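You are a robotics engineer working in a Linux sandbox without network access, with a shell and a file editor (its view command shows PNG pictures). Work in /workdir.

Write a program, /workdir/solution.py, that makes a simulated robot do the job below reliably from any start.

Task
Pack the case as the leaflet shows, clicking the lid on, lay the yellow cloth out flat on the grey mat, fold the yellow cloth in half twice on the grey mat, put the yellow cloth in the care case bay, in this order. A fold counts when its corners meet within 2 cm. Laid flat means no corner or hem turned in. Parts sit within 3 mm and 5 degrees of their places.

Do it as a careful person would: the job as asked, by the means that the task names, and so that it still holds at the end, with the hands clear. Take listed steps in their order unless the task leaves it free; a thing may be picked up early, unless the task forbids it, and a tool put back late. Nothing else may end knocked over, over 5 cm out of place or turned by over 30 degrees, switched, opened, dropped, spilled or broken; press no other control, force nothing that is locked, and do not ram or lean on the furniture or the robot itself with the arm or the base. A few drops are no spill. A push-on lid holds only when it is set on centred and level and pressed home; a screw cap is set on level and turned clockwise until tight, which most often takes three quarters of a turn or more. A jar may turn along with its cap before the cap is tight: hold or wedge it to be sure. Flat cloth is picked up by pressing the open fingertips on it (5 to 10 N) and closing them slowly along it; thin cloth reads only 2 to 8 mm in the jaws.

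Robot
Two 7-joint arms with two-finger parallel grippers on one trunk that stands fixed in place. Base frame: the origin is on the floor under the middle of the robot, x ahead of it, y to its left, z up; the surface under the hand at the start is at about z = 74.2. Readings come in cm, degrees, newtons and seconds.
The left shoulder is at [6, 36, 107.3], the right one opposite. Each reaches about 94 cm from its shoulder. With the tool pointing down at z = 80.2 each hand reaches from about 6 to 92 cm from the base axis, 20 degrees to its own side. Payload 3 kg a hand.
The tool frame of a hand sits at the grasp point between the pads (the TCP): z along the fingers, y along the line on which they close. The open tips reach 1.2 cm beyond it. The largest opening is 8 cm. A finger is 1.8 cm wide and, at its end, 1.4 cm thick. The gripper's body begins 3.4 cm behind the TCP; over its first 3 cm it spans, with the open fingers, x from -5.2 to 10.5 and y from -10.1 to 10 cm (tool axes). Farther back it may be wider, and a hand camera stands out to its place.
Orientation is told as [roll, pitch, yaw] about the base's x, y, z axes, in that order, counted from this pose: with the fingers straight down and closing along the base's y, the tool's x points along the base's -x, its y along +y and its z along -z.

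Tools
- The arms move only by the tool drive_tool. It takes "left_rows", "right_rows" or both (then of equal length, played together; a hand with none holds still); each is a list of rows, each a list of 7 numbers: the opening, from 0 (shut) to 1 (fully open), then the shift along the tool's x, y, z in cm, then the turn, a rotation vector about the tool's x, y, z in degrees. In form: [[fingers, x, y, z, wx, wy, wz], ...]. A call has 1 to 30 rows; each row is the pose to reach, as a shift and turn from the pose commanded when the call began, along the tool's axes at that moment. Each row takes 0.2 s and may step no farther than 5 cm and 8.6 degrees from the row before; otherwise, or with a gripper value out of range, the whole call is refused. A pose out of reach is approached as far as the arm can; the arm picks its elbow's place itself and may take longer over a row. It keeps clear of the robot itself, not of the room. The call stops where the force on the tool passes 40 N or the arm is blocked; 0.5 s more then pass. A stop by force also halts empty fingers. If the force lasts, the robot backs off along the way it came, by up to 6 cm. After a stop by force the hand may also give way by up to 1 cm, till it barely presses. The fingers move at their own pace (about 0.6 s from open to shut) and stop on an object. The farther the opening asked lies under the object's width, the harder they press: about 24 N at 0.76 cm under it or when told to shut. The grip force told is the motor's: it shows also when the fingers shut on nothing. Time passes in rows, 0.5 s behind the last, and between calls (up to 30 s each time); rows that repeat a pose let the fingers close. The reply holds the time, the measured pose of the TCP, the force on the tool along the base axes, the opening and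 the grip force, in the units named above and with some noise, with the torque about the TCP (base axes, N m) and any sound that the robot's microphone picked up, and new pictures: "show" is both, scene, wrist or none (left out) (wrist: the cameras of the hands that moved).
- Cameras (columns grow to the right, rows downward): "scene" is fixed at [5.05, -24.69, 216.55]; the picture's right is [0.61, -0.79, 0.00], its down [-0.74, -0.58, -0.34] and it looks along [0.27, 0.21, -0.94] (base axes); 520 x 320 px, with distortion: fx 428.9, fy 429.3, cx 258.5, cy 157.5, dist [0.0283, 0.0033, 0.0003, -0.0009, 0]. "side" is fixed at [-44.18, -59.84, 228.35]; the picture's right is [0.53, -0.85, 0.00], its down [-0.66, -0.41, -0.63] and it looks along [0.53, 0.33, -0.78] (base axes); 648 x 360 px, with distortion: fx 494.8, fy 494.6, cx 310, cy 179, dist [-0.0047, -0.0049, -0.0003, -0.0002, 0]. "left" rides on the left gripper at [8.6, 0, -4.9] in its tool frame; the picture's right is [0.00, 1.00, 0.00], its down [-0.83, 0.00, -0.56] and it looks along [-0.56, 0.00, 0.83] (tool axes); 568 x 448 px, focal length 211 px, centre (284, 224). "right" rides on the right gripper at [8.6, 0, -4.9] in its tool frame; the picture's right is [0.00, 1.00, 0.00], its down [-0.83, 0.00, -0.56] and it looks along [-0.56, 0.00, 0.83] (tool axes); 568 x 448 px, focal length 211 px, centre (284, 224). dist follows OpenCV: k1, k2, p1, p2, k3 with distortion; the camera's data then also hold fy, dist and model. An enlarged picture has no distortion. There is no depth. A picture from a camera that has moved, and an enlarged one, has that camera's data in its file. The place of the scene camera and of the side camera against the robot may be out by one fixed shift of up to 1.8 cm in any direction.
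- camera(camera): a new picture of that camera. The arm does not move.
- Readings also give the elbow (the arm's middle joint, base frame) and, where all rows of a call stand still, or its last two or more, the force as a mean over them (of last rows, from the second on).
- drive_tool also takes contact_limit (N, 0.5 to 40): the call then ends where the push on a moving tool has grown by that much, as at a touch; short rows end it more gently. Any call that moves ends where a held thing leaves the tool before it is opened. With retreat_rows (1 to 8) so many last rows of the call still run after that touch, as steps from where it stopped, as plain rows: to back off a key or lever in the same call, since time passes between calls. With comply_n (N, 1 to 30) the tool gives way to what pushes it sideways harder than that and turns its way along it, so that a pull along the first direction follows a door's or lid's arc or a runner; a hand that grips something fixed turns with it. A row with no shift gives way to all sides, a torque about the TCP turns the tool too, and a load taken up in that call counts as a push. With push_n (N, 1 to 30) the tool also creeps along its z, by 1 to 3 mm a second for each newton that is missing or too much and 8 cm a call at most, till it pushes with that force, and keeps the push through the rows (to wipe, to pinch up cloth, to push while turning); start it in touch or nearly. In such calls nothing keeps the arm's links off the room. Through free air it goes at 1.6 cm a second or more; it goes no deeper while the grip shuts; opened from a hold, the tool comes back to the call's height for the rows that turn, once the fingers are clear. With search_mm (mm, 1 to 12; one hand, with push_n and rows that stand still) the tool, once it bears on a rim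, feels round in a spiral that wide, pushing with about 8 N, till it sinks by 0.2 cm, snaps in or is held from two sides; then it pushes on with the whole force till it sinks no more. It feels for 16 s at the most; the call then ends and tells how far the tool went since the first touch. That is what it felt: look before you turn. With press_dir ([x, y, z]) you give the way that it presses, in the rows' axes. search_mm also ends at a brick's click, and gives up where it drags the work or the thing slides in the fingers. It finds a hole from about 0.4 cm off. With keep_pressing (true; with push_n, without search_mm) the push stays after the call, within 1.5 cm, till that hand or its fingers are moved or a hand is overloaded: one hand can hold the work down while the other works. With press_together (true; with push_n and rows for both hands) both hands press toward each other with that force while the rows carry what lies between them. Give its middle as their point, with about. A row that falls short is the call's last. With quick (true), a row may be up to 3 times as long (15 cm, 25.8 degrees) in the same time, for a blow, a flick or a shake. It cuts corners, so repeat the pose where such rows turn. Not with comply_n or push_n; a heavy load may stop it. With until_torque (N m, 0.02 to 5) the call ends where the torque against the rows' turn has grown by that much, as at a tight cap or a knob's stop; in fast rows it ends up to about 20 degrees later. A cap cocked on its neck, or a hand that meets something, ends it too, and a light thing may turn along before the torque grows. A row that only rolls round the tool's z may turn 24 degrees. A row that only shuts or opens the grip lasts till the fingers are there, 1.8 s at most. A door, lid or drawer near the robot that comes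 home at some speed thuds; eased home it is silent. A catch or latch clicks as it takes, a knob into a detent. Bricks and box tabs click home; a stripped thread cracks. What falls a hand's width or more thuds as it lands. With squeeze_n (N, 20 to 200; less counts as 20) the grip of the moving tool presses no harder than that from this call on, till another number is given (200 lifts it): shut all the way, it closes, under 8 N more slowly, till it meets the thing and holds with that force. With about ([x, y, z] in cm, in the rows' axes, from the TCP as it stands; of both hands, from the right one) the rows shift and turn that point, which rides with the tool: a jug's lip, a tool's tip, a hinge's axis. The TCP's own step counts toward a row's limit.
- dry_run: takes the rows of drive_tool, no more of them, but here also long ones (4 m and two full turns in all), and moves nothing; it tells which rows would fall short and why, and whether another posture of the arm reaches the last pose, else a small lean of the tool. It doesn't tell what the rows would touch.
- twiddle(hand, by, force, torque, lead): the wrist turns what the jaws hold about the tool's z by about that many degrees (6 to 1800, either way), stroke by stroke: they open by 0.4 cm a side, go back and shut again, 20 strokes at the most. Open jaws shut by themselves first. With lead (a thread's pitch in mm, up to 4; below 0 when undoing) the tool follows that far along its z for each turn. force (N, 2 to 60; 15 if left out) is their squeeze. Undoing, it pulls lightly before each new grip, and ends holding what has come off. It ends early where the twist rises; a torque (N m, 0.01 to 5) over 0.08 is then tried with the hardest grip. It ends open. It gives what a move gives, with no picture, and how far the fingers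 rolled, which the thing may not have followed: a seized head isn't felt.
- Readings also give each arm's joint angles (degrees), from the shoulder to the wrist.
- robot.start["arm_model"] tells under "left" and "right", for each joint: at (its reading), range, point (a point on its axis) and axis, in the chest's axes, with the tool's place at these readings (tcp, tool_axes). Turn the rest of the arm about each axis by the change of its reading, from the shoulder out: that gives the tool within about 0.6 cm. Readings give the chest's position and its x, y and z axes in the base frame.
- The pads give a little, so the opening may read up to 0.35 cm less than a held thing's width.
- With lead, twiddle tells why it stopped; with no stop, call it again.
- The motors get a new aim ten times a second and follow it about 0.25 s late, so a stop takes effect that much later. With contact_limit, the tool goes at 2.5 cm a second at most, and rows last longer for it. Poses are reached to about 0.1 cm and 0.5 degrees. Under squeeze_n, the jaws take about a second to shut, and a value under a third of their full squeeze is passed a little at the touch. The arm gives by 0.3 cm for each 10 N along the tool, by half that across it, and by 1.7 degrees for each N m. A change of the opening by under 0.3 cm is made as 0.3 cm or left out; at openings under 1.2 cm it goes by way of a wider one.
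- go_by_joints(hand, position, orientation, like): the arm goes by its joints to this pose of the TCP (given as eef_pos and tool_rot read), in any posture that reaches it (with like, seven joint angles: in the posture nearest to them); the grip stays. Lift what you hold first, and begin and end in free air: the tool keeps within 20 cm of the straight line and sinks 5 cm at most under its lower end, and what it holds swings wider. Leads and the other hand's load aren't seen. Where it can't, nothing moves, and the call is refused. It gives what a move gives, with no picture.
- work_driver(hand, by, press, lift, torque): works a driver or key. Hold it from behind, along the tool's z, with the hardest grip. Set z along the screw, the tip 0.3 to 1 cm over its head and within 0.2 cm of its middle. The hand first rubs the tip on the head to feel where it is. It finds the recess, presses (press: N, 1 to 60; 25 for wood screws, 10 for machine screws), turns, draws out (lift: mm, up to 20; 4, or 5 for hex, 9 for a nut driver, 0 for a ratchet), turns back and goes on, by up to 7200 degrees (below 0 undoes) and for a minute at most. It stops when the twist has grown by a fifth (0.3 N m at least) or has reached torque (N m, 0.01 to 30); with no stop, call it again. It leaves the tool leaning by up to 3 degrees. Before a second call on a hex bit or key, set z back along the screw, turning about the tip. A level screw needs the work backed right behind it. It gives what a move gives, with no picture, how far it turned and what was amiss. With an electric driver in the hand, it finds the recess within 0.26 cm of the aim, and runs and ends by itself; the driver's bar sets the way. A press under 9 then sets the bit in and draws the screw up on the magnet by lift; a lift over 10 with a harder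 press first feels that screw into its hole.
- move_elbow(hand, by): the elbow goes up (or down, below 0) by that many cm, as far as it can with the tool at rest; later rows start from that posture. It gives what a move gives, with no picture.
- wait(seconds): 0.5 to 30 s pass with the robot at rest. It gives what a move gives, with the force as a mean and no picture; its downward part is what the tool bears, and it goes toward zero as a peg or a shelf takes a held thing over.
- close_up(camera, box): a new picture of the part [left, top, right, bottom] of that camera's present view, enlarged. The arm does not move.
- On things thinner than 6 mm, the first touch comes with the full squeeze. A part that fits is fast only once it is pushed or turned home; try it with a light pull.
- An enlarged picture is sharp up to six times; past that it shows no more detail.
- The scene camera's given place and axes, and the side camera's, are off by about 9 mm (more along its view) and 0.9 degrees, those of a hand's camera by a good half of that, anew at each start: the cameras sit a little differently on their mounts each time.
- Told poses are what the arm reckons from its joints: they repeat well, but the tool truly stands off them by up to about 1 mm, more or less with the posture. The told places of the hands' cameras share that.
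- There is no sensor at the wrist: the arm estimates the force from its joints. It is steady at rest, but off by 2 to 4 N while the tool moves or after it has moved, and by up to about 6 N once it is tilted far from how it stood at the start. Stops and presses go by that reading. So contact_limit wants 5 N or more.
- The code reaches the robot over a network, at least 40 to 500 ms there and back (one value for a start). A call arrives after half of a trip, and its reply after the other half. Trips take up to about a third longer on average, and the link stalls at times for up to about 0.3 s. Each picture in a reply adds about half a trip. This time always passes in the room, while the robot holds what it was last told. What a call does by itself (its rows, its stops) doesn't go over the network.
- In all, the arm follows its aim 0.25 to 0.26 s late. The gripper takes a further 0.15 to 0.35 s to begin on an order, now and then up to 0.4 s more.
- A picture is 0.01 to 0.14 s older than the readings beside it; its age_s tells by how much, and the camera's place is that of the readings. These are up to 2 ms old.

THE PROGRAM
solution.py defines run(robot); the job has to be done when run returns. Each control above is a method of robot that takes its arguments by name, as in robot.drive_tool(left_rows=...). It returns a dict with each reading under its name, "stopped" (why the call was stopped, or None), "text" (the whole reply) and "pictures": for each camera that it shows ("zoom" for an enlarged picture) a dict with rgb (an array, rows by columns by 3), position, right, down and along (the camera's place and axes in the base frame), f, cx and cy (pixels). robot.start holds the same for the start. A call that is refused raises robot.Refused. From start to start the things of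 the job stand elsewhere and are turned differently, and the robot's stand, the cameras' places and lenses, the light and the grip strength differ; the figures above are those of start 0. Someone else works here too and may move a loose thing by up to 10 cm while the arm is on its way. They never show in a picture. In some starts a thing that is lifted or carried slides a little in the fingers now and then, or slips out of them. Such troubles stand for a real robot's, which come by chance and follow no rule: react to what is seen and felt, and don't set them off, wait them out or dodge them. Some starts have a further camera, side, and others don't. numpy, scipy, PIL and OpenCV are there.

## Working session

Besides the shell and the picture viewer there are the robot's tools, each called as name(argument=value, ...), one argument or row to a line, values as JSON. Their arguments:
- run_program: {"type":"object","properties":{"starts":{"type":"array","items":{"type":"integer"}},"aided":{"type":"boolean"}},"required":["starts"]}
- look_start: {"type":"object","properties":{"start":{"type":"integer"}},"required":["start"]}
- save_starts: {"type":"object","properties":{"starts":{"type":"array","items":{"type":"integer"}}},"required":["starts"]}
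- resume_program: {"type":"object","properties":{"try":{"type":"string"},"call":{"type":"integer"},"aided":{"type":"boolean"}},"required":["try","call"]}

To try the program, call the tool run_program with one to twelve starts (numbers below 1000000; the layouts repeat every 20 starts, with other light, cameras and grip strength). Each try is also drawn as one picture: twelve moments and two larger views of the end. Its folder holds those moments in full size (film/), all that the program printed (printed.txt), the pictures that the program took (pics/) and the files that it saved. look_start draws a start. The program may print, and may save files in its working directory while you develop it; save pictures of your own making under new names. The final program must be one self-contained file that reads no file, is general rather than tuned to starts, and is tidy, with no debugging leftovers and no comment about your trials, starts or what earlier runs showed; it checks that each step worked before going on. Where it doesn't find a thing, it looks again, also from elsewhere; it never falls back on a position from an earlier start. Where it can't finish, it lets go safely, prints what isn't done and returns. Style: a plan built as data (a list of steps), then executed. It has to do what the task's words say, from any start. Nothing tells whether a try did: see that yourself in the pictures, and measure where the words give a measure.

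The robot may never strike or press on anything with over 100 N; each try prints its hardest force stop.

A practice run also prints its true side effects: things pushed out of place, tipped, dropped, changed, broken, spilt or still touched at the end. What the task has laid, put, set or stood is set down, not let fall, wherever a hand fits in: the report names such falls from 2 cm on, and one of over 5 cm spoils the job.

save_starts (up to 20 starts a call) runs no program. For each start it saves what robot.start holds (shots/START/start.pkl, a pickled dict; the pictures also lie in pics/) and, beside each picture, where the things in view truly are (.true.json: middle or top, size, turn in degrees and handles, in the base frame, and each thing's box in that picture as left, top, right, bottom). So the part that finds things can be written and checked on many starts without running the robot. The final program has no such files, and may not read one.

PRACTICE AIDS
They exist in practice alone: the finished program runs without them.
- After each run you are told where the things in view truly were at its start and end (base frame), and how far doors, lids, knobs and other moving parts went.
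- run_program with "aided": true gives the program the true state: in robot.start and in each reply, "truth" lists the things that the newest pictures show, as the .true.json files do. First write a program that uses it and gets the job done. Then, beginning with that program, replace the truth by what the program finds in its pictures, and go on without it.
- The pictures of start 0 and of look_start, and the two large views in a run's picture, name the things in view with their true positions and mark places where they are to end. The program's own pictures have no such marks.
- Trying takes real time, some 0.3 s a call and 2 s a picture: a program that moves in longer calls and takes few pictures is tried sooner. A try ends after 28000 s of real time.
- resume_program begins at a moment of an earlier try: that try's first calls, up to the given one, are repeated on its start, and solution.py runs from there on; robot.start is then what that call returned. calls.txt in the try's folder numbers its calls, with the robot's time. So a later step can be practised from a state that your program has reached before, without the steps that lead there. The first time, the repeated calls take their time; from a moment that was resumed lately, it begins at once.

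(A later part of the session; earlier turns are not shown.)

```bash
cd /workdir && cat src/s50_pack.py
```

```text
# ---------------------------------------------------------------- the job: packing

def gap_to_box(local, radius, xs, ys):
    """Distance on the level from a disc to a box."""
    out = np.maximum([xs[0] - local[0], ys[0] - local[1]], [local[0] - xs[1], local[1] - ys[1]])
    return np.linalg.norm(np.maximum(out, 0)) + min(out.max(), 0) - radius


def gaps_to(places, points):
    """For each place, the distance on the level to the nearest of these points."""
    places = np.asarray(places, float)[..., None, :2]
    return np.linalg.norm(places - np.asarray(points)[:, :2], axis=-1).min(-1, initial=99.0)


@dataclass
class Hold:
    """A part in a hand: the hand's pitch, how far the part hangs below the TCP, and how far it reaches out."""
    hand: str
    part: Part
    pitch: float
    depth: float
    radius: float
    width: float = 0.0

    def pose(self, base, yaw):
        """The pose of the hand that puts the part's underside there."""
        return pose(base, base[2] + self.depth, yaw, self.pitch)


class Packer:
    """Puts the parts into the case. The right hand serves the case; the left hands parts over by way of the mat."""

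    def __init__(self, bench):
        self.bench, self.rig = bench, bench.rig
        self.mistaken = {part: [] for part in PARTS}  # places where a closer look did not find the part

    # looking

    def survey(self, parts, near=None):
        """Finds these parts, standing or lying. It looks around `near` first, then from more sides until all are seen."""
        bench = self.bench
        views = [(hand, bench.mat.world(ahead, left), yaw) for hand, ahead, left, yaw in (
            ("left", -4, 34, 0), ("left", -6, 30, -75), ("right", -6, -6, 40), ("right", -4, -28, 0),
            ("left", -10, 38, 40), ("left", 4, 30, -130), ("right", -4, -14, -30), ("right", -12, -2, 110))]
        if near is not None:
            hand = "left" if self.rig.stretch("right", near) > REACH - 14 else "right"
            views = [(hand, near, self.rig.easy_yaw(hand, near) + 45 * side) for side in (1, -1)] + views
        for part in parts:
            bench.feet.pop(part, None)
            bench.lying.pop(part, None)
        pictures = []
        for hand, target, yaw in views:
            pictures.append(bench.view(hand, at(target, bench.table), 38, yaw, 12, 25))
            if len(pictures) < 2:
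                continue
            heap = cloth_places(pictures, bench.mat.world(0.0, 25.0), bench.table + 1.5)
            bench.heap = heap if len(heap) > 0.7 * len(bench.heap) else bench.heap
            for part in sorted(set(parts) - set(bench.feet), key=(LID, TIN, BOTTLE, ROUGE, BRUSH).index):
                self.spot(part, pictures, *((near, 18) if near is not None and len(pictures) == 2
                                            else (bench.mat.world(-2.0, 5.0), 55)))
            if len(bench.feet) == len(PARTS):
                return
            if len(pictures) == 4:
                self.mistaken = {part: [] for part in PARTS}
        raise Trouble("not found: " + ", ".join(part.name for part in PARTS if part not in bench.feet))

    def take_stock(self):
        """With empty hands, finds the parts that are still to be packed."""
        self.bench.let_go()
        self.survey([part for part in PARTS if part not in self.bench.packed])

    def spot(self, part, pictures, centre, half):
        """Notes where the part is, if these pictures show it plainly."""
        bench = self.bench
        taken = [(foot, other.radius) for other, foot in bench.feet.items()] + [(xy, 0.5) for xy in self.mistaken[part]]
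        xy, score = find_standing(part, pictures, centre, half, bench.table, taken)
        note("survey", part.name, xy, score)
        if part.bands and score < 0.6:
            grasp, yaw, lying = find_lying(part, pictures, centre, half, bench.table)
            note("   lying", grasp, yaw, lying)
            if lying > max(score, 0.34):
                xy, score, bench.lying[part] = grasp, lying, yaw
        if part in bench.lying or score > (0.58 if part is TIN and gaps_to(xy, bench.heap) < 1 and len(pictures) < 4 else 0.4):
            bench.feet[part] = at(xy, bench.floor_at(xy, part.radius))

    def sight(self, hand, part, foot, reach=4.0):
        """The exact place of a part that stands within `reach` of `foot`, or None."""
        picture = self.rig.look(hand, foot + UP * part.height / 2, 3 + part.height / 3 + reach / 2)
        xy, score = find_standing(part, [picture], foot, reach, foot[2])
        if score < 0.22:
            note("sight", part.name, "none", score)
            return None
        xy, share = fit_standing(part, picture, xy, foot[2])
        note("sight", part.name, xy, score, share, "err", xy - where(part.name)[:2])
        return xy if share > 0.55 else None

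    def touches_cloth(self, hand, part):
        """Whether the cloth stands against the part. Where it may, a look from straight above tells."""
        bench = self.bench
        foot = bench.feet[part]
        if gaps_to(foot, bench.heap) > part.radius + 3.5:
            return False
        yaw = bearing(foot[:2] - self.rig.shoulder[hand])
        picture = bench.view(hand, foot + UP * 3, 24, yaw, 15 if self.rig.stretch(hand, foot) > 55 else 30, 18,
                             straight_down=True)
        heap = cloth_places([picture], foot, bench.table + 3)
        bench.heap = np.r_[bench.heap[gaps_to(bench.heap, [foot]) > 8],
                           heap[np.abs(gaps_to(heap, [foot]) - part.radius - 4.2) < 4]]
        note("cloth gap", part.name, gaps_to(foot, bench.heap) - part.radius)
        return gaps_to(foot, bench.heap) < part.radius + 1.2

    # planning

    def clearances(self, part, xy, yaw, opening):
        """How far the hand, holding `part` at xy, keeps from each other part."""
        level = self.bench.floor_at(xy, part.radius) + (TIP + 0.3 if part in self.bench.lying else part.grip)
        gaps = {}
        for other, foot in self.bench.feet.items():
            if other is part:
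                continue
            local = Frame(np.asarray(xy[:2]), yaw).local(foot)
            above = foot[2] + other.height - level
            side = opening / 2 + np.interp(above, [0, 3.4], [1.5, 2.8])
            gaps[other] = gap_to_box(local, other.radius, (-1.1, 1.1), (-side, side)) if above > -TIP - 0.3 else 9.0
            if above > 3.4 - 0.5:
                gaps[other] = min(gaps[other], gap_to_box(local, other.radius, (-10.5, 5.2), (-10.1, 10.1)))
        return gaps

    def best_yaw(self, hand, part, xy):
        """The best yaw for handling the part at xy, and the parts that are in the way even so."""
        bench = self.bench
        opening = 2 * part.radius + 1.8
        soft = np.r_[bench.heap, bench.case_walls()]
        choices = []
        for yaw in bench.lying[part] + np.arange(-720, 360, 180) if part in bench.lying else np.arange(-270.0, 270.0, 10.0):
            lean = abs(self.rig.lean(hand, xy, yaw))
            if abs(yaw - self.rig.easy_yaw(hand, xy)) > 135:
                continue
            gaps = self.clearances(part, xy, yaw, opening)
            blockers = [other for other, gap in gaps.items() if gap < 0.7]
            ahead, aside = np.abs(Frame(np.asarray(xy[:2]), yaw).local(soft)).T
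            under_fingers = np.sum((ahead < 1.5) * np.interp(aside, [part.radius + 0.8, opening / 2 + 2.2], [0.6, 0]))
            under_body = np.sum((ahead < 8) & (aside < 9))
            cost = (10 * len(blockers) - min([2.5, *gaps.values()]) + under_fingers + 0.002 * under_body
                    + abs(yaw) / 150 + (lean / 5) ** 2)
            choices.append((cost, yaw, blockers))
        return min(choices, key=lambda choice: choice[0])[1:]

    def free_spot(self, hold):
        """A place on the mat within reach of both the holding hand and the right one, clear of other things."""
        bench, rig, part = self.bench, self.rig, hold.part
        spots = bench.mat.world(*np.meshgrid(np.arange(-14, 14.1, 2), np.arange(-14, 14.1, 2))).reshape(-1, 2)
        merit = 2 * np.minimum(gaps_to(spots, bench.heap), 9) + 2 * np.minimum(gaps_to(spots, bench.case_walls()), 12)
        for hand in {hold.hand, "right"}:
            stretch = rig.stretch(hand, spots)
            merit -= 3 * np.abs(stretch - np.clip(stretch, NEAREST + 5, REACH - 3))
        for other, foot in bench.feet.items():
            if other is not part:
                distance = gaps_to(spots, [foot])
                merit += 3 * np.minimum(distance, 8) + (abs(other.height - part.height) > 2.4) * np.minimum(distance, 17)
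        shared = spots[np.argmin(np.maximum(*(rig.stretch(hand, spots) for hand in HANDS)))]
        away = gaps_to(spots, [shared])
        merit += 0.8 * np.minimum(away, 17) if part.height > 5 and LID not in bench.packed else -0.05 * away
        return spots[np.argmax(merit - 0.02 * gaps_to(spots, [bench.feet[part]]))]

    def carry_levels(self, hold, places):
        """For each place, the height of the TCP at which the part and the hand clear everything there."""
        bench, part = self.bench, hold.part
        things = [([foot], other.radius, foot[2] + other.height) for other, foot in bench.feet.items() if other is not part]
        things += [(bench.case_walls(), 0.5, bench.table + CASE_HEIGHT), (bench.heap, 0.5, bench.table + 6.5)]
        levels = np.full(len(places), bench.mat_top + 1.8 + hold.depth)
        for points, radius, top in things:
            gaps = gaps_to(places, points) - radius
            levels = np.maximum(levels, np.select([gaps < hold.radius + 1.2, gaps < part.radius + 4.0, gaps < 16],
                                                  [top + 1.5 + hold.depth, top + 1.2 + TIP, top + 1.5 - 3.4]))
        return levels

    # handling

    def pick(self, hand, part, high):
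        """Takes hold of the part where it stands, by its very top if `high`. None if that did not work."""
        bench, rig = self.bench, self.rig
        foot = bench.feet[part]
        yaw, _ = self.best_yaw(hand, part, foot)
        depth = max(part.grip, part.height - 0.1) if high else part.grip
        hold = Hold(hand, part, np.clip(rig.lean(hand, foot, yaw), -15, 20), depth, part.radius, part.width_at(depth))
        bench.give_room(hand, foot)
        rig.opening[hand] = min(8.0, 2 * part.radius + (0.9 if high else 1.8))
        tallest = max(f[2] + p.height for p, f in bench.feet.items() if np.linalg.norm(f[:2] - foot[:2]) < 17)
        hover = max(foot[2] + part.height + 3.5, tallest - 1.0, foot[2] + 8.0)
        bench.fly(hand, raised(hold.pose(foot, yaw), hover), rest=1)
        xy = self.sight(hand, part, foot)
        if xy is None:
            self.mistaken[part].append(foot)
            self.survey([part], foot[:2])
            return None
        self.mistaken[part].clear()
        bench.feet[part] = at(xy, bench.floor_at(xy, part.radius))
        if np.linalg.norm(xy - foot[:2]) > 1.0:
            return None
        return self.close_on(hold, hold.pose(bench.feet[part], yaw), part.height - depth)

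    def close_on(self, hold, grasp, proud):
        """Comes down on a part that stands `proud` over the pose `grasp`, and grips it. None if that did not work."""
        rig, hand = self.rig, hold.hand
        hover = rig.pose(hand)[2]
        rig.go(hand, raised(grasp, hover), raised(grasp, grasp[2] + proud + TIP + 0.6), step=2.0)
        rig.go(hand, grasp, step=0.5, contact_limit=8)
        if rig.pose(hand)[2] < grasp[2] + 0.4:
            rig.settle(hand, grasp, 0.06)
            rig.set_opening([hand], 0)
            note("gripped", hold.part.name, rig.width(hand), rig.pose(hand) - grasp, grasp[3:], inhand(hand, hold.part))
            if abs(rig.width(hand) - hold.width + 0.1) < 0.4:
                return hold
            rig.set_opening([hand], hold.width + 1.0)
        note("blocked", rig.pose(hand), grasp, rig.force(hand))
        rig.go(hand, raised(rig.pose(hand), hover), step=2.0)
        self.survey([hold.part], grasp[:2])
        return None

    def let_go(self, hold):
        rig, hand, part = self.rig, hold.hand, hold.part
        rig.set_opening([hand], max(rig.width(hand), hold.width) + 0.7)
        rig.opening[hand] = max(rig.opening[hand], 2 * part.radius + 0.6)
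        place = rig.pose(hand)
        clear = place[2] + part.height - hold.depth + TIP + 0.5
        rig.go(hand, raised(place, clear), raised(place, max(clear + 2.0, self.bench.table + 10)), step=1.5, rest=1)

    def kept(self, hold):
        """Whether the part is still in the fingers, if only by a narrower place. If it is not, it is looked for."""
        rig, hand, part = self.rig, hold.hand, hold.part
        if rig.state["stopped"]:
            rig.play({hand: [rig.pose(hand)] * 3})
        if rig.width(hand) > hold.width - 0.25:
            return True
        if rig.width(hand) > 1.0 and part not in self.bench.lying:
            rig.play({hand: [rig.pose(hand)] * 4})
            depths = np.arange(hold.depth, part.height, 0.1)
            narrow = [depth for depth in depths if part.width_at(depth) < rig.width(hand) + 0.2]
            note("SLID", part.name, rig.width(hand), narrow[:1], inhand(hand, part))
            if rig.width(hand) > 1.0:
                hold.depth, hold.width = (narrow or [hold.depth])[0], rig.width(hand) + 0.1
                return True
        place = rig.pose(hand)
        note("LOST", part.name, place, inhand(hand, part))
        if rig.width(hand) > 1.0:
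            return True
        rig.go(hand, raised(place, self.bench.table + CRUISE + 3), step=2.0)
        self.survey([part], place[:2])
        return False

    def carry(self, hold, base, yaw):
        """Takes the held part's underside to `base`, no higher than is needed. False if it got lost on the way.

        It halts before the case, so that a part that has slid in the fingers is raised over the wall.
        """
        rig, hand = self.rig, hold.hand
        extra = 0.0
        for _ in range(6):
            start, target = rig.pose(hand), hold.pose(base, yaw)
            path = np.linspace(start, target, 2 + int(np.linalg.norm(target[:2] - start[:2])))
            apart = np.linalg.norm(path[:, None, :2] - path[:, :2], axis=-1)
            path[:, 2] = (self.carry_levels(hold, path) - 0.8 * np.maximum(apart - 2.5, 0)).max(1) + extra
            halt = int(np.argmax(gaps_to(path, self.bench.case_walls()) < hold.radius + 2.5))
            path = path[:halt] if halt > 4 else [*path, target]
            stopped = rig.go(hand, path[0], step=1.5, smooth=True) or rig.go(hand, *path, step=2.0, smooth=True, rest=1)
            if not self.kept(hold):
                return False
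            if np.linalg.norm((rig.pose(hand) - hold.pose(base, yaw))[:3]) < 0.5:
                note("held", hold.part.name, inhand(hand, hold.part))
                return True
            extra += 1.5 * bool(stopped)
        raise Trouble(f"the way with the {hold.part.name} is blocked")

    def set_down(self, hold, spot=None, yaw=None):
        """Puts the held part on the mat, by default on a free spot. False if it got lost on the way."""
        bench, rig, hand = self.bench, self.rig, hold.hand
        spot = at(self.free_spot(hold) if spot is None else spot, bench.mat_top)
        yaw = self.best_yaw(hand, hold.part, spot)[0] if yaw is None else yaw
        bench.give_room(hand, spot)
        if not self.carry(hold, spot + UP * 1.8, yaw):
            return False
        rig.lower(hand, spot[2] + hold.depth - 0.4, step=0.2)
        self.let_go(hold)
        bench.feet[hold.part] = spot
        return True

    def stand_up(self, part):
        """One step toward standing a fallen part up: it is laid on the mat foot to the robot, and from there raised."""
        bench, rig = self.bench, self.rig
        hand = bench.hand_for(bench.feet[part])
        rig.opening[hand] = 2 * part.radius + 2.0
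        above = bench.view(hand, bench.feet[part], 22, self.best_yaw(hand, part, bench.feet[part])[0], 10, 10, True)
        xy, bearing_to_foot, score = find_lying(part, [above], bench.feet[part], 10, bench.feet[part][2])
        note("lying", part.name, xy, bearing_to_foot, score, where(part.name))
        if score < 0.25:
            self.survey([part], xy)
            return
        bench.feet[part], bench.lying[part] = at(xy, bench.floor_at(xy)), bearing_to_foot
        spots = bench.mat.world(*np.meshgrid(np.arange(0.0, 11, 2), np.arange(-6.0, 11, 2))).reshape(-1, 2)
        things = np.r_[bench.heap, bench.case_walls(), [f[:2] for p, f in bench.feet.items() if p is not part]]
        room = gaps_to(spots[:, None] - np.outer([0, 6, 12, 18], [1, 0]), things).min(1)
        stretch = rig.stretch(hand, spots)
        spot = spots[np.argmax(np.minimum(room, 13) - np.abs(stretch - np.clip(stretch, 56, REACH - 8)))]
        backward = rig.wrist_yaw(hand, spot, 180.0)
        ready = np.linalg.norm(xy - spot) < 3 and abs(wrap(bearing_to_foot - 180)) < 15
        yaw = backward + wrap(bearing_to_foot - 180) if ready else self.best_yaw(hand, part, xy)[0]
        hold = Hold(hand, part, -20.0 if ready else 0.0, max(part.lying_height, TIP + 0.4), part.grip, 2 * part.lying_height)
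        grasp = hold.pose(bench.feet[part], yaw)
        bench.fly(hand, raised(grasp, bench.table + 11))
        if not self.close_on(hold, grasp, 2 * part.radius - hold.depth):
            return
        if not ready:
            if self.set_down(hold, spot, rig.wrist_yaw(hand, spot, 180 + yaw - bearing_to_foot)):
                bench.lying[part] = 180.0
            return
        upright = pose(xy, bench.mat_top + part.grip + 1.5, yaw, hold.pitch + 90)
        rig.go(hand, raised(grasp, upright[2]), upright, step=1.5, rest=1)
        if self.kept(hold):
            rig.lower(hand, upright[2] - 2.2, step=0.15)
            rig.set_opening([hand], rig.opening[hand] + hold.width + 2.0)
            back = rig.pose(hand) + np.r_[-5 * attitude(*upright[3:])[:, 2], 0, 0, 0]
            rig.go(hand, back, raised(back, bench.table + 20), pose(back, bench.table + 20, yaw), step=2.0)
            del bench.lying[part]

    def fetch(self, part):
        """Gets the part into the right hand, first moving aside whatever stands in the way."""
        bench = self.bench
        wanted = [part]
        for _ in range(20):
            current = wanted[-1]
            hand = bench.hand_for(bench.feet[current])
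            tangled = current not in bench.lying and self.touches_cloth(hand, current)
            blockers = [other for other in self.best_yaw(hand, current, bench.feet[current])[1]
                        if other not in wanted and other not in bench.packed]
            if blockers:
                wanted.append(max(blockers, key=lambda other: other.height))
            elif current in bench.lying:
                self.stand_up(current)
            elif hold := self.pick(hand, current, tangled):
                if current is part and hand == "right" and not tangled:
                    return hold
                if self.set_down(hold) and current is not part:
                    wanted.pop()
                if tangled:
                    bench.heap = bench.heap[:0]
                    self.survey([])
        raise Trouble(f"the {part.name} could not be picked up")

    def line_up(self, hold):
        """Brings the held part next to its seat and takes the case's exact place. False if the part got lost."""
        bench, part = self.bench, hold.part
        for _ in range(3):
            hover = bench.table + (CASE_FLOOR + TIN.height + 1.8 if part is LID else CASE_HEIGHT + 1.5)
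            beyond = at(bench.seat(part)[:2] + 2.5 * heading(bench.case.yaw), hover)
            if not self.carry(hold, beyond, bench.case.yaw):
                return False
            standing = [(part, beyond)] + [(p, bench.seat(p)) for p in bench.packed]
            picture = self.rig.look("right", at(bench.seat(part), bench.table + CASE_RACK), 10.0)
            focus = bench.case.local(bench.seat(part))[1]
            if any(bench.refit_case(picture, bench.case, shift, standing, focus) for shift in (0, 1.5)):
                return True
            self.rig.go("right", raised(self.rig.pose("right"), bench.table + CRUISE + hold.depth + 3), step=2.0)
            bench.locate_case()
        raise Trouble("the holes of the case were not seen")

    def over_seat(self, hold, height):
        """Holds the part this high over its seat, and gives the pose of the hand with the part seated."""
        rig = self.rig
        seated = hold.pose(self.bench.seat(hold.part), self.bench.case.yaw)
        above = raised(seated, seated[2] + height)
        rig.go("right", raised(seated, max(rig.pose("right")[2], above[2])), above, step=0.8, rest=1)
        rig.settle("right", above)
        return seated

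    def insert(self, hold):
        """Lowers the held part into its hole, feeling for it if it meets the rim. False if it does not go in."""
        rig = self.rig
        seated = self.over_seat(hold, CASE_RACK - CASE_FLOOR + 0.5)
        for _ in range(3):
            rig.lower("right", seated[2] - 0.4, step=0.2)
            note("lowered", rig.pose("right") - seated, rig.force("right"))
            if rig.pose("right")[2] < seated[2] + 1.1 or rig.width("right") < hold.width - 0.8:
                self.let_go(hold)
                return True
            rig.play({"right": [rig.pose("right")] * 3}, push_n=5, search_mm=3)
            note("searched", rig.pose("right") - seated, rig.force("right"))
        return False

    def click_on(self, hold):
        """Sets the held lid on the tin and presses it home. True once it has been heard to snap."""
        rig = self.rig
        seated = self.over_seat(hold, LID.height + 0.4)
        rig.heard.clear()
        rig.lower("right", seated[2] - 0.4, step=0.15)
        note("lowered", rig.pose("right") - seated, rig.force("right"))
        rig.play({"right": [rig.pose("right")] * 8}, push_n=15)
        note("pushed", rig.pose("right") - seated, rig.force("right"))
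        self.let_go(hold)
        top = self.bench.seat(LID) + UP * LID.height
        touch = pose(top, top[2] + TIP, seated[3])
        rig.opening["right"] = 1.5
        for _ in range(3):
            rig.go("right", raised(touch, rig.pose("right")[2]), raised(touch, touch[2] + 1.2), step=2.0, rest=1)
            rig.lower("right", touch[2] - 0.5, step=0.2)
            rig.play({"right": [rig.pose("right")] * 10}, push_n=30)
            proud = rig.pose("right")[2] - touch[2]
            note("pressed", proud, rig.force("right"), rig.heard)
            rig.go("right", raised(rig.pose("right"), self.bench.table + 10), step=1.5, rest=1)
            if any("snap" in sound or "click" in sound for sound in rig.heard):
                return True
        return proud < 0.15

    def seated(self, part):
        """Whether the part is seen standing in its seat."""
        seat = self.bench.seat(part)
        xy = self.sight("right", part, seat, 1.0)
        note("seated", part.name, None if xy is None else xy - seat[:2])
        return xy is not None and np.linalg.norm(xy - seat[:2]) < 0.6

    def pack(self, part):
        """Puts one part in its place and sees that it is there."""
        bench = self.bench
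        if part in bench.packed:
            return
        for _ in range(8):
            hold = self.fetch(part)
            if not self.line_up(hold):
                continue
            placed = self.click_on(hold) if part is LID else self.insert(hold)
            if placed and self.seated(part):
                bench.feet[part] = bench.seat(part)
                bench.packed.append(part)
                return
            if placed or part is LID:
                self.survey([part], bench.seat(part)[:2])
            elif self.set_down(hold):
                bench.locate_case()
        raise Trouble(f"the {part.name} did not go into its place")
```

```bash
cd /workdir && cat dev/fd.sh dev/sp.sh dev/lg2.sh; ls tries 2>/dev/null | tail -20; ls | head -50; grep -n "note(\|shown(\|show_top(\|dims(\|hand_snap\|true_corner\|where(\|inhand\|dev_step" src/s10_geom.py src/s20_parts.py src/s30_cloth.py
```

```text
#!/bin/bash
for d in /workdir/runs/$1_start*; do grep -q FLAT $d/log.txt || continue; echo "== $(basename $d)"; awk '/FLAT/{on=1} on{print} /TROUBLE/{on=0}' $d/log.txt | grep -E 'pinch \[|bared|laid|excess|measure \[|toppled|TROUBLE|towed' | sed -E 's/\[\[.*\]\] [0-9.]+//' | cut -c1-110 | tr -s ' ' | awk '{$1="";$2="";printf "%s|",$0}' | sed "s/  */ /g; s/[()']//g"; echo; done
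#!/bin/bash
# compact view of the cloth work
for d in /workdir/runs/$1_start${2:-*}; do echo "== $(basename $d)"; sed -n '/PACKED/,$p' $d/log.txt | grep -v 'time cap' | grep -E 'PACKED|length|apart|failed|   hem|pinch \[|STOP|take|LOST|curl \[|lay again|open up|DONE|TROUBLE|excess|not there' | sed -E "s/array//g; s/  */ /g; s/np.float64//g; s/[][(),'{}]//g; s/left/L/g; s/right/R/g; s/pinch [LR] /=/; s/take ([LR]) (-?[0-9]+)\.[0-9]+ true/\1\2 c/; s/CLOTH LOST ([LR]).* ([0-9]+)\.[0-9]*$/lost\2/; s/lost7[56]//; s/STOP.*(left the tool|L the tool).*/STOPheld/; s/STOP.*(other arm|40 N|blocked|body).*/STOP \1/; s/STOP.*out of reach.*/STOPreach/; s/length/len/; s/step failed/FAIL/; s/hem .* ([0-9.]+) ([0-9]) ([0-9])$/S\1/; s/curl .* ([0-9.]+) true.*/c\1/; s/lay again (-?[0-9]+)\.[0-9]+ (-?1) ([0-9.]+) (.).*/AGAIN \1 \2 \3\4/; s/open up/OPEN/; s/^ ?([0-9]+)\.[0-9] ([0-9]+) (DONE|TROUBLE|PACKED)/\1 \2 \3@\1/; s/(lay|fold|put) the cloth //; s/ the cloth//; s/out flat on the mat/FLAT/" | awk '{$1="";$2=""; printf "%s|",$0}' | sed 's/  */ /g; s/| |/|/g; s/| =/=/g; s/| /|/g; s/c /c/g'; echo; done
#!/bin/bash
grep -v 'look [0-9]' /workdir/runs/$1_start*/log.txt | sed -E 's/array//g; s/np.float64//g; s/  +/ /g' | cut -c1-${2:-170}
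__pycache__
dev
pics
runs
shots
solution.py
src
src_bak_1020
src_bak_1135
start0
v
src/s10_geom.py:161:            kernel = np.where(kernel > 0, kernel / kernel[kernel > 0].sum(), -kernel / kernel[kernel < 0].sum())
src/s20_parts.py:105:    return np.nan_to_num(score), np.where(np.isnan(score), 0, weight)
src/s20_parts.py:286:    found = shares > np.where(np.linalg.norm(middles - expected[:, :2], axis=1) < 0.3, 0.58, 0.8)
src/s30_cloth.py:132:    note("      line", score.max() / rows, total[np.argmax(score)] / rows)
```

```bash
cd /workdir && for s in 118 115 119 110; do echo == $s; awk '/FLAT size/{on=1} on{print; n++} n>26{exit}' runs/110_start$s/log.txt | grep -v 'look [0-9]' | sed -E 's/array//g; s/np.float64//g; s/  +/ /g' | cut -c1-230; done; cat dev/devhead.py | head -80
```

```text
== 118
 719.3 1156 FLAT size
 727.8 1165 crowded row 1 (row 1: the arm would meet the other arm; short by 1.8 cm and 0.0 degrees) [[20.4, 22.61, 133.39], [31.6, -17.8, 116.29]]
 730.0 1168 elbows [[20.4, 22.61, 133.39], [33.19, -22.11, 118.9]]
 731.0 1169 crowded row 2 (row 2: the arm would meet the other arm; short by 1.6 cm and 0.0 degrees) [[20.8, 20.91, 132.21], [33.19, -22.11, 118.9]]
 732.7 1171 elbows [[20.8, 20.91, 132.21], [33.21, -22.12, 118.79]]
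 733.5 1172 crowded row 1 (row 1: the arm would meet the other arm; short by 1.6 cm and 0.0 degrees) [[20.8, 20.91, 132.21], [33.21, -22.12, 118.79]]
 735.2 1174 elbows [[20.8, 20.91, 132.21], [33.21, -22.12, 118.79]]
 735.9 1174 crowded row 1 (row 1: the arm would meet the other arm; short by 1.7 cm and 0.0 degrees) [[20.8, 20.91, 132.21], [33.21, -22.12, 118.79]]
 737.7 1176 elbows [[20.8, 20.91, 132.21], [33.21, -22.12, 118.79]]
 738.4 1177 crowded row 1 (row 1: the arm would meet the other arm; short by 1.7 cm and 0.0 degrees) [[20.8, 20.91, 132.21], [33.21, -22.12, 118.79]]
 740.3 1179 elbows [[20.8, 20.91, 132.21], [33.21, -22.12, 118.79]]
 741.0 1180 STOP row 1 (row 1: the arm would meet the other arm; short by 1.7 cm and 0.0 degrees) None
 741.8 1181 crowded row 1 (row 1: the arm would meet the other arm; short by 4.0 cm and 5.0 degrees) [[20.8, 20.91, 132.21], [33.21, -22.12, 118.79]]
 743.5 1183 elbows [[20.8, 20.91, 132.21], [33.21, -22.12, 118.79]]
 743.5 1183 STOP row 1 (row 1: the arm would meet the other arm; short by 4.0 cm and 5.0 degrees) None
 743.5 1183 press: not there
 743.5 1183 TROUBLE fold the cloth in half the cloth could not be pinched
 744.3 1184 crowded row 1 (row 1: the arm would meet the other arm; short by 1.8 cm and 0.0 degrees) [[20.8, 20.91, 132.21], [33.21, -22.12, 118.79]]
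 746.0 1185 elbows [[20.8, 20.91, 132.21], [33.21, -22.12, 118.79]]
 746.8 1186 crowded row 1 (row 1: the arm would meet the other arm; short by 1.8 cm and 0.0 degrees) [[20.8, 20.91, 132.21], [33.21, -22.12, 118.79]]
 748.5 1188 elbows [[20.8, 20.91, 132.21], [33.21, -22.12, 118.79]]
 749.3 1189 crowded row 1 (row 1: the arm would meet the other arm; short by 1.8 cm and 0.0 degrees) [[20.8, 20.91, 132.21], [33.21, -22.12, 118.79]]
 751.0 1190 elbows [[20.8, 20.91, 132.21], [33.21, -22.12, 118.79]]
 751.8 1192 crowded row 1 (row 1: the arm would meet the other arm; short by 1.8 cm and 0.0 degrees) [[20.8, 20.91, 132.21], [33.21, -22.12, 118.79]]
 753.5 1194 elbows [[20.8, 20.91, 132.21], [33.21, -22.12, 118.79]]
 754.3 1195 crowded row 1 (row 1: the arm would meet the other arm; short by 1.8 cm and 0.0 degrees) [[20.8, 20.91, 132.21], [33.21, -22.12, 118.79]]
 756.0 1196 elbows [[20.8, 20.91, 132.21], [33.21, -22.12, 118.79]]
== 115
 857.0 1656 FLAT size
 865.5 1664 crowded row 2 (row 2: the arm would meet the other arm; short by 2.7 cm and 0.0 degrees) [[20.21, 24.51, 134.4], [26.12, -16.9, 124.6]]
 868.9 1668 elbows [[10.39, 15.89, 132.68], [28.1, -22.49, 127.22]]
 876.7 1681 press ('l', ([42.93, -7.24, 0.02, 0. ]), ([-0.01, -0.11, 0.15]), (2.4)) ('r', ([69.63, -6.9 , 0.13, 0. ]), ([ 0.12, -0.02, 0.2 ]), (4.3))
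 884.4 1708 pinch [('left', 0.2), ('right', 0.2)]
 884.4 1708 pinched [[41.4,4.9,0.6],[41.7,-19.9,0.1],[71.5,-19.4,0.1],[70.6,5.4,0.1]] 0.86 2.4 {}
 886.5 1714 crowded row 5 (row 5: the arm would meet the other arm; short by 1.4 cm and 0.0 degrees) [[17.3, 18.78, 132.71], [29.41, -18.5, 121.8]]
 888.2 1718 elbows [[17.3, 18.78, 132.71], [29.41, -18.5, 121.8]]
 889.4 1722 crowded row 2 (row 2: the arm would meet the other arm; short by 1.3 cm and 0.0 degrees) [[17.4, 18.89, 132.69], [29.69, -18.8, 121.8]]
 891.1 1727 elbows [[17.4, 18.89, 132.69], [29.69, -18.8, 121.8]]
 892.1 1729 crowded row 2 (row 2: the arm would meet the other arm; short by 1.4 cm and 0.0 degrees) [[17.3, 18.81, 132.71], [29.5, -18.71, 121.9]]
 893.8 1733 elbows [[17.3, 18.81, 132.59], [29.5, -18.71, 121.9]]
 894.9 1736 crowded row 2 (row 2: the arm would meet the other arm; short by 1.3 cm and 0.0 degrees) [[17.29, 18.91, 132.7], [28.9, -17.72, 121.8]]
 896.6 1741 elbows [[17.29, 18.91, 132.7], [28.9, -17.72, 121.8]]
 897.4 1743 crowded row 1 (row 1: the arm would meet the other arm; short by 0.9 cm and 0.0 degrees) [[17.2, 19.19, 132.99], [28.83, -17.7, 121.79]]
 899.1 1747 elbows [[17.2, 19.19, 132.99], [28.83, -17.7, 121.79]]
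 900.0 1749 STOP stopped in row 2 (left hand): the arm was blocked (arm near the other arm); the commanded pose is now the meas None
 901.0 1752 crowded row 2 (row 2: the arm would meet the other arm; short by 0.9 cm and 0.0 degrees) [[17.01, 19.5, 133.32], [28.19, -16.89, 121.7]]
 902.9 1757 elbows [[17.0, 19.6, 133.29], [29.21, -18.59, 122.3]]
 903.9 1759 STOP stopped in row 3 (left hand): the arm was blocked (arm near the other arm); the commanded pose is now the meas None
 904.9 1762 crowded row 2 (row 2: the arm would meet the other arm; short by 0.8 cm and 0.0 degrees) [[16.91, 19.81, 133.5], [28.8, -17.89, 122.11]]
 906.7 1766 elbows [[16.91, 19.81, 133.5], [28.8, -17.89, 122.11]]
 907.6 1768 STOP stopped in row 2 (left hand): the arm was blocked (arm near the other arm); the commanded pose is now the meas None
 908.4 1771 crowded row 1 (row 1: the arm would meet the other arm; short by 0.5 cm and 0.0 degrees) [[16.9, 20.0, 133.6], [28.71, -17.8, 122.11]]
 910.1 1775 elbows [[16.9, 20.0, 133.6], [28.72, -17.8, 122.21]]
 910.9 1777 crowded row 1 (row 1: the arm would meet the other arm; short by 0.5 cm and 0.0 degrees) [[16.9, 20.0, 133.6], [28.2, -16.99, 121.9]]
 912.8 1781 elbows [[16.9, 20.0, 133.6], [29.12, -18.61, 122.5]]
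== 119
 739.5 1572 FLAT size
 748.8 1580 crowded row 2 (row 2: the arm would meet the other arm; short by 1.9 cm and 0.0 degrees) [[24.9, 28.41, 132.79], [26.01, -16.89, 124.61]]
 751.1 1582 elbows [[24.91, 28.4, 132.9], [28.11, -22.7, 127.3]]
 758.0 1592 press ('l', ([42.74, -7.31, 0.12, 0. ]), ([0.01, 0.03, 0.12]), (3.1)) ('r', ([69.7 , -7.25, 1.08, 0. ]), ([0. , 0.02, 0.13]), (4.3))
 767.0 1619 pinch [('left', 0.25), ('right', 0.2)]
 767.0 1619 pinched [[41.0,5.2,0.1],[70.4,5.1,0.5],[71.1,-19.7,0.1],[41.8,-19.8,0.2]] 0.87 2.5 {}
 768.1 1625 crowded row 2 (row 2: the arm would meet the other arm; short by 0.7 cm and 0.0 degrees) [[29.2, 25.01, 127.5], [27.7, -14.0, 118.01]]
 770.8 1634 elbows [[33.29, 30.0, 124.1], [30.52, -18.99, 120.58]]
 772.3 1640 crowded row 3 (row 3: the arm would meet the other arm; short by 1.3 cm and 0.0 degrees) [[31.91, 32.3, 126.79], [28.51, -16.51, 120.7]]
 774.5 1648 elbows [[34.98, 36.5, 122.39], [29.08, -17.6, 121.19]]
 775.5 1652 STOP stopped in row 2 (left hand): the arm was blocked (arm near the other arm); the commanded pose is now the meas None
 778.7 1665 crowded row 3 (row 3: the arm would meet the other arm; short by 1.6 cm and 0.0 degrees) [[17.2, 19.0, 132.8], [28.01, -16.3, 121.31]]
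 780.8 1672 elbows [[17.3, 19.01, 132.82], [28.8, -17.6, 121.8]]
 782.0 1676 crowded row 2 (row 2: the arm would meet the other arm; short by 1.6 cm and 0.0 degrees) [[17.29, 18.89, 132.69], [28.2, -16.89, 121.63]]
 784.0 1682 elbows [[17.29, 18.89, 132.69], [29.42, -18.8, 122.22]]
 785.1 1687 crowded row 2 (row 2: the arm would meet the other arm; short by 1.0 cm and 0.0 degrees) [[17.2, 19.29, 133.11], [29.1, -18.11, 121.91]]
 787.1 1694 elbows [[17.2, 19.29, 133.11], [29.1, -18.1, 121.99]]
 788.0 1697 crowded row 1 (row 1: the arm would meet the other arm; short by 0.8 cm and 0.0 degrees) [[17.12, 19.5, 133.21], [28.79, -17.69, 121.89]]
 789.9 1705 elbows [[17.12, 19.5, 133.21], [28.69, -17.69, 121.88]]
 790.8 1708 crowded row 1 (row 1: the arm would meet the other arm; short by 0.6 cm and 0.0 degrees) [[17.01, 19.7, 133.39], [28.6, -17.29, 121.69]]
 792.7 1714 elbows [[16.99, 19.6, 133.3], [28.6, -17.29, 121.69]]
 793.6 1716 STOP stopped in row 2 (left hand): the arm was blocked (arm near the other arm); the commanded pose is now the meas None
 794.7 1721 crowded row 2 (row 2: the arm would meet the other arm; short by 0.9 cm and 0.0 degrees) [[16.9, 19.79, 133.49], [28.2, -16.6, 121.5]]
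 796.7 1727 elbows [[16.9, 19.79, 133.49], [28.81, -17.8, 121.9]]
 797.8 1731 STOP stopped in row 3 (left hand): the arm was blocked (arm near the other arm); the commanded pose is now the meas None
 798.6 1734 crowded row 1 (row 1: the arm would meet the other arm; short by 0.5 cm and 0.0 degrees) [[16.78, 20.1, 133.7], [28.68, -17.69, 121.99]]
 800.5 1739 elbows [[16.78, 20.1, 133.7], [28.68, -17.69, 121.99]]
== 110
 602.5 975 FLAT size
 612.9 984 crowded row 2 (row 2: the arm would meet the other arm; short by 2.0 cm and 0.0 degrees) [[23.5, 36.42, 134.91], [24.89, -14.5, 122.99]]
 615.9 987 elbows [[27.5, 41.89, 131.19], [27.81, -20.0, 125.62]]
 619.7 991 crowded row 5 (row 5: the arm would meet the other arm; short by 2.1 cm and 0.0 degrees) [[32.71, 38.2, 125.9], [28.31, -14.2, 117.09]]
 622.1 993 elbows [[32.71, 38.2, 125.9], [29.11, -15.4, 117.72]]
 623.5 994 crowded row 2 (row 2: the arm would meet the other arm; short by 1.9 cm and 0.0 degrees) [[32.71, 38.2, 125.9], [28.71, -14.9, 117.41]]
 625.6 995 elbows [[32.71, 38.2, 125.9], [28.71, -14.9, 117.41]]
 627.7 996 crowded row 2 (row 2: the arm would meet the other arm; short by 2.1 cm and 0.0 degrees) [[32.71, 38.2, 125.9], [28.59, -14.8, 117.5]]
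 630.2 999 elbows [[34.6, 42.49, 121.59], [29.31, -15.7, 117.89]]
 631.4 1001 crowded row 2 (row 2: the arm would meet the other arm; short by 1.8 cm and 0.0 degrees) [[34.6, 42.49, 121.59], [28.91, -15.09, 117.51]]
 633.7 1003 elbows [[35.0, 43.49, 120.28], [28.91, -15.09, 117.51]]
 634.9 1005 crowded row 2 (row 2: the arm would meet the other arm; short by 2.1 cm and 0.0 degrees) [[35.0, 43.49, 120.28], [28.8, -14.99, 117.7]]
 637.4 1007 elbows [[35.7, 46.2, 116.22], [29.31, -15.7, 117.89]]
 638.6 1008 STOP row 2 (row 2: the arm would meet the other arm; short by 1.8 cm and 0.0 degrees) None
 643.6 1012 crowded row 10 (row 10: the arm would meet the other arm; short by 0.4 cm and 0.0 degrees) [[22.31, 21.51, 131.6], [29.9, -15.71, 116.39]]
 646.9 1017 elbows [[12.68, 12.61, 129.09], [29.9, -15.69, 116.31]]
 648.3 1019 crowded row 3 (row 3: the arm would meet the other arm; short by 0.4 cm and 0.0 degrees) [[12.91, 12.63, 129.01], [29.99, -15.7, 116.08]]
 650.5 1021 elbows [[12.91, 12.63, 129.01], [30.0, -15.7, 116.21]]
 654.0 1027 press ('l', ([42.06, 3.25, -0.93, 0. ]), ([-0. , 0. , 0.15]), (4.5)) ('r', ([68.6 , 3.53, -0.17, 0. ]), ([0.01, 0.06, 0.15]), (3.7))
 661.4 1048 crowded row 1 (row 1: the arm would meet the other arm; short by 0.3 cm and 0.0 degrees) [[12.9, 12.58, 128.99], [29.6, -14.91, 115.41]]
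 663.8 1055 elbows [[12.9, 12.58, 128.99], [29.6, -14.91, 115.41]]
 666.8 1066 pinch [('left', 0.2), ('right', 0.24)]
 666.8 1066 pinched [[70.3,-8.8,0.8],[40.9,-8.9,0.1],[40.7,16.0,0.1],[69.8,16.2,0.1]] 0.88 2.7 {}
 667.8 1070 crowded row 1 (row 1: the arm would meet the other arm; short by 0.4 cm and 0.0 degrees) [[12.69, 12.98, 129.49], [29.8, -15.39, 116.01]]
 670.0 1077 elbows [[12.69, 12.98, 129.49], [29.8, -15.39, 116.01]]
 671.0 1080 STOP stopped in row 2 (left hand): the arm was blocked (arm near the other arm); the commanded pose is now the meas None
 672.0 1084 crowded row 1 (row 1: the arm would meet the other arm; short by 0.4 cm and 0.0 degrees) [[12.72, 13.11, 129.6], [29.8, -15.39, 116.01]]
import pickle, time
_T0=time.time(); _LOG=open('log.txt','w'); _RIG=[]
np.set_printoptions(precision=2,suppress=True,linewidth=200)
def note(*a):
    t=_RIG[0].state['clock'] if _RIG else 0
    print('%6.1f %4d'%(t,time.time()-_T0),*[round(float(x),2) if isinstance(x,(float,np.floating)) else (repr(x) if isinstance(x,str) and '\n' in x else x) for x in a],file=_LOG,flush=True)
_look=Rig.look; _N=[0]
def _keep(self,hand,*a,**k):
    p=_look(self,hand,*a,**k); _N[0]+=1
    q=Picture.__new__(Picture); q.__dict__.update(p.__dict__); d=dict(q.__dict__); d['rgb']=d['rgb'].astype(np.float16)
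    d.update(hand=hand,pose=self.pose(hand),width=self.width(hand),clock=self.state['clock'],truth=self.state.get('truth'))
    pickle.dump(d,open('look%03d.pkl'%_N[0],'wb')); note('   look',_N[0],hand)
    return p
Rig.look=_keep
_init=Rig.__init__
def _i(self,robot):
    if 'arm_model' not in robot.start: robot.start['arm_model']={h:{'point':[0,np.array([6,36*SIDE[h],0])]} for h in HANDS}
    _init(self,robot); _RIG[:]=[self]
Rig.__init__=_i
def truth(name):
    for t in _RIG[0].state.get('truth') or []:
        if t['name']==name: return t
_SEEN={}
def where(name):
    t=truth(name) or _SEEN.get(name)
    if not t: return np.full(3,np.nan)
    return np.array(t.get('centre') or t.get('top'),float)
def inhand(hand,part):
    r=_RIG[0]; p=r.pose(hand); tool=attitude(*p[3:]); t=truth(part.name)
    if not t: return None
    return 'true',(where(part.name)-p[:3])@tool-[0,0,part.grip-part.height/2],{k:v for k,v in t.items() if k in('tilt',)}
_play=Rig.play
def _p(self,tracks,**o):
    r=_play(self,tracks,**o)
    for t in self.state.get('truth') or []: _SEEN[t['name']]=t
    for l in self.state['text'].split('\n'):
        if l.startswith('heard'): note('   ',l,[k for k in self.state if 'hear' in k or 'sound' in k])
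    if r and ('changed by as much' not in r or max(np.linalg.norm(self.force(h)) for h in HANDS)>30): note('    STOP',r[:110],self.state.get(r))
    return r
Rig.play=_p

_ca=Rig.close_along
def _c(self,*a,**k):
    _ca(self,*a,**k)
    if self.state['stopped']: note('    STOP close',self.state['stopped'][:110])
Rig.close_along=_c
```

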